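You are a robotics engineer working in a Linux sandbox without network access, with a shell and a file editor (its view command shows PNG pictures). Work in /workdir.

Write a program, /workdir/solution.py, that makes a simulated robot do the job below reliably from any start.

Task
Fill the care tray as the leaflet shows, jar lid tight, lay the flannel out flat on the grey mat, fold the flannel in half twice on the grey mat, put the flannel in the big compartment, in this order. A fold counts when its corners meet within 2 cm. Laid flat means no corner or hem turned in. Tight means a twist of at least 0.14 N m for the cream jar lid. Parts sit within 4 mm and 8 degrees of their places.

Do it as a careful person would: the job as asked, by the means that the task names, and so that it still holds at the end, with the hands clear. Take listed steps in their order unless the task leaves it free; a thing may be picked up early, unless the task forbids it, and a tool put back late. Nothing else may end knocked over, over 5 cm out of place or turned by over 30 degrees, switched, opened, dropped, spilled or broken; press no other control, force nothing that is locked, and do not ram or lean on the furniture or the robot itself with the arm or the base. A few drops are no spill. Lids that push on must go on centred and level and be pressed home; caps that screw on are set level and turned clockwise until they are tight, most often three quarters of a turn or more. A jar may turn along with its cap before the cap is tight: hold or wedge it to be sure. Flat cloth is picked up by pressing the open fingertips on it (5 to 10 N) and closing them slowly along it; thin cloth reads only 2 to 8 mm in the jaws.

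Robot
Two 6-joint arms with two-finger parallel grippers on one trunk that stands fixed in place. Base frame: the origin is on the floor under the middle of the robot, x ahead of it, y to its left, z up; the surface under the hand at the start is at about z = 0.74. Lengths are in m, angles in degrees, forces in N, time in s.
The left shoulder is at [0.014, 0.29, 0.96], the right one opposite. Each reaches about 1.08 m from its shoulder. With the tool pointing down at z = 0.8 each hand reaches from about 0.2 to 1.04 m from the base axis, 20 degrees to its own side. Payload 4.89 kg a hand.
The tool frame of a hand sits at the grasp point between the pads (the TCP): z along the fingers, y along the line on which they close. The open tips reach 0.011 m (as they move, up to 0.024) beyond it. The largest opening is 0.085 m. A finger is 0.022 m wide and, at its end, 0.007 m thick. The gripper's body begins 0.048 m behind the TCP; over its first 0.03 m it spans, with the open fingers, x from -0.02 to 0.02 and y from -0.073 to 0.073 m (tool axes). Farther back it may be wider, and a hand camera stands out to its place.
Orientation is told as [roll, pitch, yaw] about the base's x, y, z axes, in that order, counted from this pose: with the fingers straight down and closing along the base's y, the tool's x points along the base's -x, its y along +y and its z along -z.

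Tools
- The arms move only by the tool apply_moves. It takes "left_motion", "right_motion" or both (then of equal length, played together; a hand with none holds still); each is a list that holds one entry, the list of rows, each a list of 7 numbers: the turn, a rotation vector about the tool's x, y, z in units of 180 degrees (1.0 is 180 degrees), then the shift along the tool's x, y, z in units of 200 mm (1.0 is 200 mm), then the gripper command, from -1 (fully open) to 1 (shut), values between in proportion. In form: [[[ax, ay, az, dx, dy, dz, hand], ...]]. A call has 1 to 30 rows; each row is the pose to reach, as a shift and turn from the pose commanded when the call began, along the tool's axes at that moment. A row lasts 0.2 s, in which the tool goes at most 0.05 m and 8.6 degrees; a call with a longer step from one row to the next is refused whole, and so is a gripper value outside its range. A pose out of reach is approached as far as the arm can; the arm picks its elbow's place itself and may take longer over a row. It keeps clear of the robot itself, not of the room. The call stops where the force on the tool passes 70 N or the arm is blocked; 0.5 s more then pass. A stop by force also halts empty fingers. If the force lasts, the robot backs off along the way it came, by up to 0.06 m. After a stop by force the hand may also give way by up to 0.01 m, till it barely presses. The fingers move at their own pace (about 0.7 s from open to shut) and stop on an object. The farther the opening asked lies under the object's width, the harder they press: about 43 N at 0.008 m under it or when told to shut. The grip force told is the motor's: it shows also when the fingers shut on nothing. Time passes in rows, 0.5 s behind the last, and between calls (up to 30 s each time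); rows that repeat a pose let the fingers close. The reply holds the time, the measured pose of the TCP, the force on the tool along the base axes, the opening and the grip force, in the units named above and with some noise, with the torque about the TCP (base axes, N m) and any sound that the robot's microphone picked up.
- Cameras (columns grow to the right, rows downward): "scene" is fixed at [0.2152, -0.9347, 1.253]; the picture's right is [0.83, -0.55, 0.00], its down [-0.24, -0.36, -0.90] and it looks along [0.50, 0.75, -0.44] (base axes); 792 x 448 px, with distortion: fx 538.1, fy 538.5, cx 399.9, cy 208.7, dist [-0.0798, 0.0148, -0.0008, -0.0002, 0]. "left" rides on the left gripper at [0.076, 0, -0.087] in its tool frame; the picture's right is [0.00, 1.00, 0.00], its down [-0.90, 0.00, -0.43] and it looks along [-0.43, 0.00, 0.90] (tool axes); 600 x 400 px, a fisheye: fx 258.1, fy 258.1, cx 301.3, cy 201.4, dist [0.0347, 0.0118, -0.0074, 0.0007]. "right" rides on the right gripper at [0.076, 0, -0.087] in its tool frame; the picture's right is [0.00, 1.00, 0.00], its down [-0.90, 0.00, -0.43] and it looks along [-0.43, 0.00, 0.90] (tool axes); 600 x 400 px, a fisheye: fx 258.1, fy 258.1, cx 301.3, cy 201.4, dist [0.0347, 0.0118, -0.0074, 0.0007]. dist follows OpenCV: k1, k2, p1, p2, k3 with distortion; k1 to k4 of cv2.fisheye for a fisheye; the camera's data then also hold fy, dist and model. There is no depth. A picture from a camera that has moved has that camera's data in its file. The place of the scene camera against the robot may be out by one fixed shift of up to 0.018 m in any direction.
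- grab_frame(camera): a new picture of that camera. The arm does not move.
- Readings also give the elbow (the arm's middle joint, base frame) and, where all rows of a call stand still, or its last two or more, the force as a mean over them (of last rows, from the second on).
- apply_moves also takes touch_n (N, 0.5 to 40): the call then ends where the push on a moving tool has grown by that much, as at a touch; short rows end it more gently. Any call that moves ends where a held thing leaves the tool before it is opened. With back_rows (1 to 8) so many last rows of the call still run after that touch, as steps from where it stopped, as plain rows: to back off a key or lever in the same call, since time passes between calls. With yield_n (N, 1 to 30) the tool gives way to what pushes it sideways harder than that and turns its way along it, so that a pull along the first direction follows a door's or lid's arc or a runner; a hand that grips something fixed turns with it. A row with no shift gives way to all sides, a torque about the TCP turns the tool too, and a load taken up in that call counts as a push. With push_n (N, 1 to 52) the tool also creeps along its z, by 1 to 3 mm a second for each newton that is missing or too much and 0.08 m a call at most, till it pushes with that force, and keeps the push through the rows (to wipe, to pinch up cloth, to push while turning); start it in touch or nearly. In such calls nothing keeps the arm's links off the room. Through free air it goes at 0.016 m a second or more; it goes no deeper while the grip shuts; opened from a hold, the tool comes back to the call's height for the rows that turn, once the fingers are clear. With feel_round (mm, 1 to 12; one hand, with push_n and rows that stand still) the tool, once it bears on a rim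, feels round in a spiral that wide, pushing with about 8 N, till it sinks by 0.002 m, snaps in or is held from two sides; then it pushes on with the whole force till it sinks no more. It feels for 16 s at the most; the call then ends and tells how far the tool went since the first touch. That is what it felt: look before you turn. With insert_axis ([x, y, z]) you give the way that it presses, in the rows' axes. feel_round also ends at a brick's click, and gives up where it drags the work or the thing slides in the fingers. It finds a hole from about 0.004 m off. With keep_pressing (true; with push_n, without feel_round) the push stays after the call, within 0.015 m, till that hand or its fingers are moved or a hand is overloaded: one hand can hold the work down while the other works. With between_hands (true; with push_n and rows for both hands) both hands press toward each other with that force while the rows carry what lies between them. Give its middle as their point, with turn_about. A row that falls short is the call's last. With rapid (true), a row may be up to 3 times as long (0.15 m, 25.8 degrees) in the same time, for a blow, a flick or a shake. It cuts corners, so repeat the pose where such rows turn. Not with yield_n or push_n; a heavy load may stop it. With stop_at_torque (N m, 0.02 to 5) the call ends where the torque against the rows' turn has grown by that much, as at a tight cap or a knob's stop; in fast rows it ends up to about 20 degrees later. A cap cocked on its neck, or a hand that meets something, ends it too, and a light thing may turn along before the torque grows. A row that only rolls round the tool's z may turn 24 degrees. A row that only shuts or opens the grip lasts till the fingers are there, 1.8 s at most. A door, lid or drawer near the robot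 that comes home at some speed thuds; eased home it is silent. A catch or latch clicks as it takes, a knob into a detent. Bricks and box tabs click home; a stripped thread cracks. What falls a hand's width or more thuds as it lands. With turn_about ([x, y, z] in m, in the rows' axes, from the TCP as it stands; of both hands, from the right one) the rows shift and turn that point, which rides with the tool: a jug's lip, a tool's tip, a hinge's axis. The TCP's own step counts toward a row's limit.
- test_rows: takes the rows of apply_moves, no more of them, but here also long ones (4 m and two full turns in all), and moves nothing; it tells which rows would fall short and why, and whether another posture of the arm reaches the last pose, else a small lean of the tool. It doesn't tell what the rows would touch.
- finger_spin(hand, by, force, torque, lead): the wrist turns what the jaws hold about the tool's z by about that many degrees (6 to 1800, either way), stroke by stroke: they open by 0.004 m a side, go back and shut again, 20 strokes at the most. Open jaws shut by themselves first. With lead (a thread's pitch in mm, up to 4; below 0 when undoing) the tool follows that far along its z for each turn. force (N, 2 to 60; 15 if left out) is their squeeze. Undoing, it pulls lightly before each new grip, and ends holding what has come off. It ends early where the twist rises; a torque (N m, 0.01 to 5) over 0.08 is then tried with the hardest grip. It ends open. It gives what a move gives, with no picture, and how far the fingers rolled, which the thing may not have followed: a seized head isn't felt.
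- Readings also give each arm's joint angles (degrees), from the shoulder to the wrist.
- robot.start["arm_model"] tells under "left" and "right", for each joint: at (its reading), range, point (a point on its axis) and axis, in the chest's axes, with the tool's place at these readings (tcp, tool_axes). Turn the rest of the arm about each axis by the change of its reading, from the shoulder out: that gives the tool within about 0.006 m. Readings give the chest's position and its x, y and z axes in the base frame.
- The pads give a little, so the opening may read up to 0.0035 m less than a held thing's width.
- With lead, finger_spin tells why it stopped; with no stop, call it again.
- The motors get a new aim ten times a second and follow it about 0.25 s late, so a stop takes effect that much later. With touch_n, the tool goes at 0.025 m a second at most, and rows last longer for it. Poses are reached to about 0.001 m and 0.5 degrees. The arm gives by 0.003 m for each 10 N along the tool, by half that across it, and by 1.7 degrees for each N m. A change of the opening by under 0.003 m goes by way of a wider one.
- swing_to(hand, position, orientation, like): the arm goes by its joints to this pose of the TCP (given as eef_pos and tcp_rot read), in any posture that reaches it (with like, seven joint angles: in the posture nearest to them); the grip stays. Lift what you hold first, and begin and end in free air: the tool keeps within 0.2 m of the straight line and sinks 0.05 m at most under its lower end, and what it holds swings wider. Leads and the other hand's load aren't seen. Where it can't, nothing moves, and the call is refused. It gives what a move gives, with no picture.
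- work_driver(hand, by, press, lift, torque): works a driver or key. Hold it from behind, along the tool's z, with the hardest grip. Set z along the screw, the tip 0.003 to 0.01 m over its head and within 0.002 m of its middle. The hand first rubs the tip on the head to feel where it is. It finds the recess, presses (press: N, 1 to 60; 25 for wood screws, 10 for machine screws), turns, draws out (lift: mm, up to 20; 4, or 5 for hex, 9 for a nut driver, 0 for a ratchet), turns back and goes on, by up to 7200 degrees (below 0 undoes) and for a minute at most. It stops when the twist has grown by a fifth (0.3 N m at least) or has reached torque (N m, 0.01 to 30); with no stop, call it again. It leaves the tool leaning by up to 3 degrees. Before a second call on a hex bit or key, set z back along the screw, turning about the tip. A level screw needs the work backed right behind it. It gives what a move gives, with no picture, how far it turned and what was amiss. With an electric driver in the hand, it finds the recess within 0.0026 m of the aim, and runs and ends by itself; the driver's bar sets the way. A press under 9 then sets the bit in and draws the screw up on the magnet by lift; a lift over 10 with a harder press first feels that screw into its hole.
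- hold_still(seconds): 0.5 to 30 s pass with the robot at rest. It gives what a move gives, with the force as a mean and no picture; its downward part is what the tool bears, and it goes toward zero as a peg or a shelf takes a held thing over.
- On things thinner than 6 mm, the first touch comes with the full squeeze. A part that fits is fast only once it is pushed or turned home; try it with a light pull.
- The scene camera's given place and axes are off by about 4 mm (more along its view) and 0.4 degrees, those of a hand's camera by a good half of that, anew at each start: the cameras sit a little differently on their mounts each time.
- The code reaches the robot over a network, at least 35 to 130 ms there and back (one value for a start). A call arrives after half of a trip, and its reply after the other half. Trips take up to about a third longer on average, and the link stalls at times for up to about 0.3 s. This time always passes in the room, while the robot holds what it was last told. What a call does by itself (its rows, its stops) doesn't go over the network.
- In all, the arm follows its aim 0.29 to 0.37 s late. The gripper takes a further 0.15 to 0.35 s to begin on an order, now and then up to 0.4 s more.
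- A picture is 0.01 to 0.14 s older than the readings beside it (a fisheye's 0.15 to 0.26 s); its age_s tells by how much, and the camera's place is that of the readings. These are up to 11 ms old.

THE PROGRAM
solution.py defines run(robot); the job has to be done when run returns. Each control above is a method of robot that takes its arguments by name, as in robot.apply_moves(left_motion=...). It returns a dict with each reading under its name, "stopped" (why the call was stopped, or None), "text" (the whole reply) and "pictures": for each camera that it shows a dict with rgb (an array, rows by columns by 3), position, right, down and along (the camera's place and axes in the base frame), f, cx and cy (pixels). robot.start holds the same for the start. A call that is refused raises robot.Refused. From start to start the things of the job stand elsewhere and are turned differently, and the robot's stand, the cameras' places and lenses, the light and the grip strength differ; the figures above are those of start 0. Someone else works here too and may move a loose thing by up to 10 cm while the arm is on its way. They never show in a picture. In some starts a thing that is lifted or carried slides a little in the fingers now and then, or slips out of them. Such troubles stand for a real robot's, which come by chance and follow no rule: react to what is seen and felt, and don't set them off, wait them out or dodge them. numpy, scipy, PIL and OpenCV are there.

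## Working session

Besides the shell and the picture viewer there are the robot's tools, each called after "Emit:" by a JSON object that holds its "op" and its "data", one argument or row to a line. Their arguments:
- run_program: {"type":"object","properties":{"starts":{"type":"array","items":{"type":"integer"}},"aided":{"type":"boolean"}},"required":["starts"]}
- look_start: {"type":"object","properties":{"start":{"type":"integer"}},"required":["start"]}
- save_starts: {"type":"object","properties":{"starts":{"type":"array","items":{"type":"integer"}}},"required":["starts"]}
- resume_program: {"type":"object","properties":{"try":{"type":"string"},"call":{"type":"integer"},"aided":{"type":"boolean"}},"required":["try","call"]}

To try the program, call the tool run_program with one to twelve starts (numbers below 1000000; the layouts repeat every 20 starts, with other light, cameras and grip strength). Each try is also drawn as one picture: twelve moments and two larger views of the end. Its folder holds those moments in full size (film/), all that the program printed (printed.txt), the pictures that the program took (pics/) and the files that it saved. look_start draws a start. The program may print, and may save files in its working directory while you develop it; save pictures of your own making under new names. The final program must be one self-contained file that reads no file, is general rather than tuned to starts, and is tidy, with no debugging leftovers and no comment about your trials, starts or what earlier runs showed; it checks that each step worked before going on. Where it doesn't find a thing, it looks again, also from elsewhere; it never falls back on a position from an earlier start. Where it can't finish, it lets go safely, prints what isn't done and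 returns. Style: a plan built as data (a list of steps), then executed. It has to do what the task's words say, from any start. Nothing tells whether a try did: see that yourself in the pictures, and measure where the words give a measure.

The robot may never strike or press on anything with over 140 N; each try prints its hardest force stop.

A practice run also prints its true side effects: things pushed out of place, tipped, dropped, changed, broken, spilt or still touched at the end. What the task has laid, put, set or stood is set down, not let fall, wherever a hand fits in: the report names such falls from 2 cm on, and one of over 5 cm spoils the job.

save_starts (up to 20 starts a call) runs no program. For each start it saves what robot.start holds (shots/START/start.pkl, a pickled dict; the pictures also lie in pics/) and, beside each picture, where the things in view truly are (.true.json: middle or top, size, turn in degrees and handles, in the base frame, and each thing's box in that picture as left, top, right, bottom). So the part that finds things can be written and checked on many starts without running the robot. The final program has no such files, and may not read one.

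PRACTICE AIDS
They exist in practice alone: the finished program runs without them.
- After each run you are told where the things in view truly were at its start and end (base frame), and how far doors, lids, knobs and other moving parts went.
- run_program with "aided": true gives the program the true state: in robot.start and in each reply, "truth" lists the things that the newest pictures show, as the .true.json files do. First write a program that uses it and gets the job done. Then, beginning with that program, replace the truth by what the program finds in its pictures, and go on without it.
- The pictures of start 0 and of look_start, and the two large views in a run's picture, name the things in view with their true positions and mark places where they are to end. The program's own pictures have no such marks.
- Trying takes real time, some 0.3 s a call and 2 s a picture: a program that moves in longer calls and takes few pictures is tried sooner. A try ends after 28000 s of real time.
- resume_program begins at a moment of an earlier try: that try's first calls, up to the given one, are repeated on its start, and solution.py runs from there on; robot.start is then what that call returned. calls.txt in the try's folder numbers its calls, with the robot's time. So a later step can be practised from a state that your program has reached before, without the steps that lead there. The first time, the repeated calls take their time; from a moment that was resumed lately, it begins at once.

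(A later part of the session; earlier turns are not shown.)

```bash
cd /workdir; ls; wc -l src/*.py dev/*.py
```

```text
dev
pics
runs
shots
solution.py
src
start0
view
   226 src/a_base.py
   203 src/b_view.py
    88 src/c_job.py
   518 src/d_tray.py
   469 src/e_cloth.py
    46 dev/base.py
    24 dev/cam.py
    76 dev/devlib.py
   493 dev/e_cloth_old.py
    50 dev/exp.py
     6 dev/m1.py
     6 dev/m2.py
    25 dev/mock.py
    11 dev/mont.py
    10 dev/pick.py
     8 dev/sheet.py
    15 dev/story.py
    21 dev/t1.py
    11 dev/t10.py
    28 dev/t2.py
    92 dev/t3.py
     6 dev/t4.py
    51 dev/t5.py
    13 dev/t6.py
    21 dev/t7.py
    11 dev/t8.py
    24 dev/t9.py
     7 dev/truth.py
  2559 total
```

```bash
cd /workdir; cat src/a_base.py src/b_view.py
```

```text
"""Fill the shoe care tray as its leaflet shows, then flatten, fold and stow the flannel."""
from collections import namedtuple
from dataclasses import dataclass, field

import cv2
import numpy as np
from scipy.optimize import least_squares
from scipy.spatial.transform import Rotation

TABLE = 0.74
HANDS = ("left", "right")
SIDE = {"left": 1.0, "right": -1.0}
UP = np.array([0.0, 0.0, 1.0])


class Trouble(Exception):
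    """Something did not go as intended."""


class Blocked(Trouble):
    """A hand did not get to where it was sent."""


# ---------------------------------------------------------------- geometry

def unit(v):
    return np.asarray(v, float) / max(np.linalg.norm(v), 1e-9)


def across(v):
    """The plane vector v, turned left by a right angle."""
    return np.array([-v[1], v[0]])


def heading(degrees):
    return np.array([np.cos(np.radians(degrees)), np.sin(np.radians(degrees))])


def bearing(v):
    return float(np.degrees(np.arctan2(v[1], v[0])))


def wrap(degrees, period=360.0):
    return (degrees + period / 2) % period - period / 2


def at(xy, z):
    return np.array([xy[0], xy[1], z], float)


def turned(rotvec):
    return Rotation.from_rotvec(rotvec).as_matrix()


def yawed(degrees):
    return turned(UP * np.radians(degrees))


def angle_between(a, b):
    return float(np.degrees(Rotation.from_matrix(a.T @ b).magnitude()))


class Pose(namedtuple("Pose", "p R")):
    """A place and three axes."""

    def __matmul__(self, other):
        return Pose(self.p + self.R @ other.p, self.R @ other.R)

    def inverse(self):
        return Pose(-self.R.T @ self.p, self.R.T)

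    def carry(self, points):
        return np.asarray(points, float) @ self.R.T + self.p

    def shifted(self, by):
        return Pose(self.p + by, self.R)

    def nudged(self, six):
        """Shifted by six[:3] and turned by six[3:], both in its own axes."""
        return self @ Pose(np.asarray(six[:3], float), turned(six[3:]))

    def toward(self, other, share):
        """Part of the way to the other pose; the yaw never passes 180 degrees, where the wrist ends."""
        spin = other.yaw - self.yaw
        tilt = Rotation.from_matrix(self.R.T @ yawed(-spin) @ other.R).as_rotvec()
        return Pose(self.p + share * (other.p - self.p), yawed(share * spin) @ self.R @ turned(share * tilt))

    def turn_to(self, other):
        """How many degrees of turning that way takes."""
        return 4 * max(angle_between(self.toward(other, k / 4).R, self.toward(other, (k + 1) / 4).R) for k in range(4))

    @property
    def xy(self):
        return self.p[:2]

    @property
    def yaw(self):
        """The turn about the vertical, read off the y axis so that it also suits a tool."""
        return wrap(bearing(self.R[:2, 1]) - 90)


# ---------------------------------------------------------------- the arms

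DOWN = np.diag([-1.0, 1.0, -1.0])
OPEN, SHUT = 0.085, 0.0
TIP = 0.023                 # from the grasp point to the tips of nearly shut fingers
ARM_FOLDED, ARM_STRETCHED = 0.165, 0.810
WRIST_LINK, WRIST_OFFSET, WRIST_HEIGHT = 0.1, 0.134, 0.242


def upright(xy, z, yaw=0.0):
    """The tool pose with the fingers straight down."""
    return Pose(at(xy, z), yawed(yaw) @ DOWN)


class Arms:
    """Moves the hands through poses given in the base frame and keeps the newest readings."""

    def __init__(self, robot):
        self.robot = robot
        self.readings = dict(robot.start)
        self.opening = {hand: OPEN for hand in HANDS}
        chest = np.array(robot.start["chest position"])
        self.shoulder = {hand: chest + robot.start["arm_model"][hand]["point"][0] for hand in HANDS}

    def call(self, control, **arguments):
        try:
            reply = getattr(self.robot, control)(**arguments)
        except self.robot.Refused as refusal:
            raise Blocked(f"{control} was refused: {refusal}") from refusal
        self.readings.update(reply)
        return reply

    def pose(self, hand):
        turn = Rotation.from_euler("xyz", self.readings[hand + "_tcp_rot"], degrees=True)
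        return Pose(np.array(self.readings[hand + "_eef_pos"], float), turn.as_matrix() @ DOWN)

    def width(self, hand):
        return self.readings[hand + "_width"]

    def force(self, hand):
        return np.array(self.readings[hand + "_force"], float)

    def stretch(self, hand, pose):
        """The distance from shoulder to wrist for a pose with the fingers more or less down."""
        wrist = pose.p - WRIST_HEIGHT * pose.R[:, 2] - self.shoulder[hand]
        out = np.sqrt(max(wrist[:2] @ wrist[:2] - WRIST_OFFSET ** 2, 0.0))
        lean = pose.R[:2, 2] @ unit(wrist[:2])
        return np.hypot(out - WRIST_LINK * np.sqrt(1 - lean ** 2), wrist[2] - WRIST_LINK * lean)

    def reaches(self, hand, pose):
        return ARM_FOLDED <= self.stretch(hand, pose) <= ARM_STRETCHED

    def leaning(self, hand, pose):
        """The pose, with the fingers leant outward or inward as far as it takes to reach it."""
        axis = at(across(unit(pose.xy - self.shoulder[hand][:2])), 0) * np.sign(0.5 - self.stretch(hand, pose))
        for degrees in range(0, 46):
            leant = Pose(pose.p, turned(axis * np.radians(degrees)) @ pose.R)
            if self.reaches(hand, leant):
                break
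        return leant

    def rows(self, hand, origin, poses):
        """(pose, opening) pairs as the rows of a call that begins at origin."""
        rows = []
        for pose, opening in poses:
            step = origin.inverse() @ pose
            turn = Rotation.from_matrix(step.R).as_rotvec() / np.pi
            rows.append([*map(float, turn), *map(float, step.p / 0.2), float(1 - 2 * opening / OPEN)])
        return {hand + "_motion": [rows]}

    def track(self, paths, step):
        """Paths of equal length, cut into rows. An entry is a pose or a new opening."""
        now = {hand: (self.pose(hand), self.opening[hand]) for hand in paths}
        track = {hand: [] for hand in paths}
        for entries in zip(*paths.values()):
            goal = {hand: (entry, now[hand][1]) if isinstance(entry, Pose) else (now[hand][0], entry)
                    for hand, entry in zip(paths, entries)}
            count = 1 + int(max(max(np.linalg.norm(goal[hand][0].p - now[hand][0].p) / step,
                                    now[hand][0].turn_to(goal[hand][0]) / 8.0) for hand in paths))
            for hand in paths:
                track[hand] += [(now[hand][0].toward(goal[hand][0], (k + 1) / count), goal[hand][1])
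                                for k in range(count)]
            now = goal
        return track

    def move(self, step=0.045, **paths):
        """Free motion of one hand or both; raises Blocked unless they arrive."""
        track = self.track(paths, step)
        for first in range(0, len(next(iter(track.values()))), 30):
            part = {hand: poses[first:first + 30] for hand, poses in track.items()}
            reply = self.play(part)
            for hand, poses in part.items():
                now, goal = self.pose(hand), poses[-1][0]
                if reply["stopped"] or np.linalg.norm(now.p - goal.p) > 0.012 or angle_between(now.R, goal.R) > 4:
                    raise Blocked(reply["stopped"] or f"the {hand} hand fell short")

    def play(self, track, **options):
        for hand, poses in track.items():
            options.update(self.rows(hand, self.pose(hand), poses))
            self.opening[hand] = poses[-1][1]
        return self.call("apply_moves", **options)

    def go(self, hand, *path, step=0.045):
        self.move(step, **{hand: path})

    def settle(self, hand, pose):
        """Goes to a pose and takes out what error is left."""
        for _ in range(3):
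            self.go(hand, pose)
            now = self.pose(hand)
            if np.linalg.norm(now.p - pose.p) < 0.0005 and angle_between(now.R, pose.R) < 0.4:
                break

    def feel(self, hand, *path, step=0.004, **options):
        """One call that may end at a touch; tells why it stopped, if it did."""
        track = self.track({hand: path}, step)
        return self.play({hand: track[hand][:30]}, **options)["stopped"]

    def passable(self, hand, *path):
        """Whether the arm can follow the path without meeting a limit or the robot itself."""
        poses = self.track({hand: path}, 0.15)[hand]
        poses = poses[::-1][::1 + len(poses) // 30][::-1]
        return "short" not in self.call("test_rows", **self.rows(hand, self.pose(hand), poses))["text"]


# ---------------------------------------------------------------- pictures

TABLE_COLOUR = np.array([112.0, 138.0, 116.0], np.float32)


def balanced(rgb):
    """A picture's colours as they would be in plain light, judged by the green table top."""
    rgb = rgb.astype(np.float32)
    r, g, b = np.moveaxis(rgb, -1, 0)
    green = (g > 1.1 * r) & (g > 1.04 * b) & (g > 60)
    return rgb * (TABLE_COLOUR / np.median(rgb[green], axis=0)) if green.sum() > 500 else rgb


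class View:
    """A picture of a hand's fisheye camera, with the place from which it was taken."""

    def __init__(self, picture, tool, opening, mount_error=np.zeros(6)):
        self.rgb = balanced(picture["rgb"])
        self.lens = picture["f"], picture["fy"], picture["cx"], picture["cy"], np.array(picture["dist"])
        axes = Rotation.from_matrix(np.column_stack([picture[k] for k in ("right", "down", "along")]))
        self.told = Pose(np.array(picture["position"], float), axes.as_matrix())
        self.camera = self.told.nudged(mount_error)
        self.tool, self.opening = tool, opening

    def project(self, points, camera=None):
        fx, fy, cx, cy, k = self.lens
        x, y, z = np.moveaxis((camera or self.camera).inverse().carry(points), -1, 0)
        radius = np.hypot(x, y) + 1e-12
        angle = np.arctan2(radius, z)
        scale = angle * np.polyval([*k[::-1], 1.0], angle ** 2) / radius
        return np.stack([cx + fx * x * scale, cy + fy * y * scale], -1)

    def shows(self, points):
        """Which points lie inside the picture and are not hidden by the gripper."""
        u, v = np.moveaxis(self.project(points), -1, 0)
        height, width = self.rgb.shape[:2]
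        seen = (u > 2) & (u < width - 3) & (v > 2) & (v < height - 3)
        seen &= np.hypot(u - width / 2, v - height / 2) < 0.49 * width
        eye = self.tool.inverse().carry(self.camera.p)
        ray = self.tool.inverse().carry(points) - eye
        for x in (0.014, 0.007, 0.0, -0.007, -0.014):
            share = (x - eye[0]) / np.minimum(ray[..., 0], -1e-6)
            y, z = np.abs(eye[1] + share * ray[..., 1]), eye[2] + share * ray[..., 2]
            tips = 0.028 - 0.012 * (self.opening / OPEN) ** 2
            finger = (y > self.opening / 2 - 0.003) & (y < self.opening / 2 + 0.014 + 1.2 * (tips - z)) & (z < tips)
            seen &= ~((share < 1) & (finger | (z < -0.028)))
        return seen

    def sample(self, pixels):
        pixels = pixels.astype(np.float32)
        return cv2.remap(self.rgb, pixels[..., 0], pixels[..., 1], cv2.INTER_LINEAR, borderMode=cv2.BORDER_REPLICATE)


class Chart:
    """A level plane as one or more views show it; rows run along x and columns along y."""

    def __init__(self, views, low, high, z, cell):
        self.low, self.cell = np.array(low, float), cell
        x, y = (np.arange(a, b, cell) for a, b in zip(low, high))
        points = np.stack(np.broadcast_arrays(x[:, None], y[None, :], z), -1)
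        self.xy = points[..., :2]
        self.rgb = np.zeros(points.shape, np.float32)
        nearest = np.full(points.shape[:2], np.inf)
        for view in views:
            distance = np.where(view.shows(points), np.linalg.norm(self.xy - view.camera.xy, axis=-1), np.inf)
            better = distance < nearest
            self.rgb[better] = view.sample(view.project(points))[better]
            nearest = np.minimum(nearest, distance)
        self.seen = np.isfinite(nearest)

    def place(self, contour):
        """OpenCV's (column, row) points as (x, y)."""
        return self.low + np.asarray(contour, float).reshape(-1, 2)[:, ::-1] * self.cell


def shades(rgb):
    """Brightness against the table's, and the logarithms of red and of blue against green."""
    r, g, b = np.moveaxis(rgb + 6.0, -1, 0)
    return (r + g + b) / (TABLE_COLOUR.sum() + 18), np.log(r / g), np.log(b / g)


def is_table(rgb):
    light, red, blue = shades(rgb)
    return (red < -0.13) & (blue < -0.07) & (light > 0.4)


def stencil(boxes, yaw, cell, discs):
    """A turned correlation kernel; a box is (x, y, half x, half y, weight), and later ones cover earlier ones."""
    radius = int(max(np.hypot(abs(x) + a, abs(y) + b) for x, y, a, b, _ in boxes) / cell) + 1
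    grid = np.moveaxis(np.mgrid[-radius:radius + 1, -radius:radius + 1], 0, -1) * cell @ yawed(yaw)[:2, :2]
    kernel = np.zeros(grid.shape[:2], np.float32)
    for x, y, a, b, weight in boxes:
        kernel[np.linalg.norm((grid - (x, y)) / (a, b), 2 if discs else np.inf, axis=-1) <= 1] = weight
    return kernel / kernel.clip(0).sum()


def best_match(chart, layers, yaws, discs=False):
    """Where and how turned the (mask, boxes) layers fit best: score, place, yaw."""
    best = (-np.inf, None, None)
    for yaw in yaws:
        score = sum(cv2.filter2D((mask * chart.seen).astype(np.float32), -1, stencil(boxes, yaw, chart.cell, discs),
                                 borderType=cv2.BORDER_CONSTANT) for mask, boxes in layers)
        peak = np.unravel_index(score.argmax(), score.shape)
        if score[peak] > best[0]:
            best = (float(score[peak]), chart.xy[peak], yaw)
    return best


# ---------------------------------------------------------------- fitting outlines to edges

Outline = namedtuple("Outline", "points normals")


def circle(centre, radius, z, count=40):
    normals = np.array([at(heading(360 * k / count), 0) for k in range(count)])
    return Outline(at(centre, z) + radius * normals, normals)


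def rectangle(centre, size, z, spacing=0.004, corner=0.003):
    points, normals = [], []
    for normal in np.array([[1.0, 0], [0, 1], [-1, 0], [0, -1]]):
        depth, half = np.abs(normal) @ size / 2, np.abs(across(normal)) @ size / 2 - corner
        for along in np.linspace(-half, half, int(2 * half / spacing) + 2):
            points.append(at(centre + depth * normal + along * across(normal), z))
            normals.append(at(normal, 0))
    return Outline(np.array(points), np.array(normals))


def joined(*outlines):
    return Outline(*(np.concatenate(arrays) for arrays in zip(*outlines)))


def find_edges(view, pose, outline, span, contrast):
    """Searches across each point of the outline: which points have an edge, its pixel and its direction."""
    points, normals = pose.carry(outline.points), outline.normals @ pose.R.T
    middle = view.project(points)
    outward = (view.project(points + 0.001 * normals) - middle) / 0.001
    along = view.project(points + 0.001 * np.cross(pose.R[:, 2], normals)) - middle
    direction = along[:, ::-1] * (1, -1) / np.linalg.norm(along, axis=1, keepdims=True)
    scale = (outward * direction).sum(1, keepdims=True)
    direction, scale = direction * np.sign(scale), np.abs(scale)
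    reach = max(span * np.median(scale), 2.0)
    steps = np.arange(-reach - 2, reach + 2.01, 0.5)
    profile = view.sample(middle[:, None] + steps[None, :, None] * direction[:, None])
    profile = cv2.GaussianBlur(profile, (5, 1), 1.2)
    strength = contrast(profile[:, 4:], profile[:, :-4])
    peak = (strength * (1 - 0.3 * (steps[2:-2] / reach) ** 2))[:, 1:-1].argmax(1) + 1
    a, b, c = (strength[np.arange(len(peak)), peak + k] for k in (-1, 0, 1))
    offset = steps[2:-2][peak] + 0.25 * np.clip((a - c) / np.minimum(a - 2 * b + c, -1e-6), -2, 2)
    shown = view.shows(points + span * normals) & view.shows(points - span * normals)
    found = shown & (b > 4) & (b >= a) & (b >= c)
    return shown, found, middle + offset[:, None] * direction, direction


def leaves_background(outside, inside):
    def unlike(colours):
        return 60 * np.tanh(np.linalg.norm(colours - outside[:, -1:], axis=-1) / 60)

    return unlike(inside) - unlike(outside)


def brighter_outside(outside, inside):
    return (outside - inside).mean(-1)


def greener_outside(outside, inside):
    return (outside - inside) @ np.array([-1.0, 1.5, -0.5], np.float32)


Fit = namedtuple("Fit", "pose support mount_error")


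def fit_outline(views, pose, outline, contrast, slack, spans, calibrate=False):
    """Moves the outline onto the edges in the views.

    slack holds how far each of the six shifts and turns is expected to go, 0 for not at all. With
    calibrate, the camera's error on its mount is solved for as well. support is the share of the
    outline's visible points that end on an edge.
    """
    slack = np.concatenate([slack, np.repeat([0.004, 0.008], 3) * calibrate])
    free = slack > 0
    state = np.zeros(12)

    def misfit(values, edges):
        state[free] = values * slack[free]
        points = pose.nudged(state[:6]).carry(outline.points)
        gaps = [((view.project(points[found], view.told.nudged(state[6:]) if calibrate else None)
                  - pixels[found]) * directions[found]).sum(1)
                for view, (_, found, pixels, directions) in zip(views, edges)]
        return np.concatenate([*gaps, 0.3 * values])

    values = np.zeros(free.sum())
    for span in spans:
        edges = [find_edges(view, pose.nudged(state[:6]), outline, span, contrast) for view in views]
        values = least_squares(misfit, values, args=(edges,), loss="cauchy", f_scale=max(0.5, 200 * span)).x
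        gaps = misfit(values, edges)[:-len(values)]
        if calibrate:
            for view in views:
                view.camera = view.told.nudged(state[6:])
    shown = sum(edge[0].sum() for edge in edges)
    return Fit(pose.nudged(state[:6]), (np.abs(gaps) < 1.2).sum() / max(shown, 20), state[6:])
```

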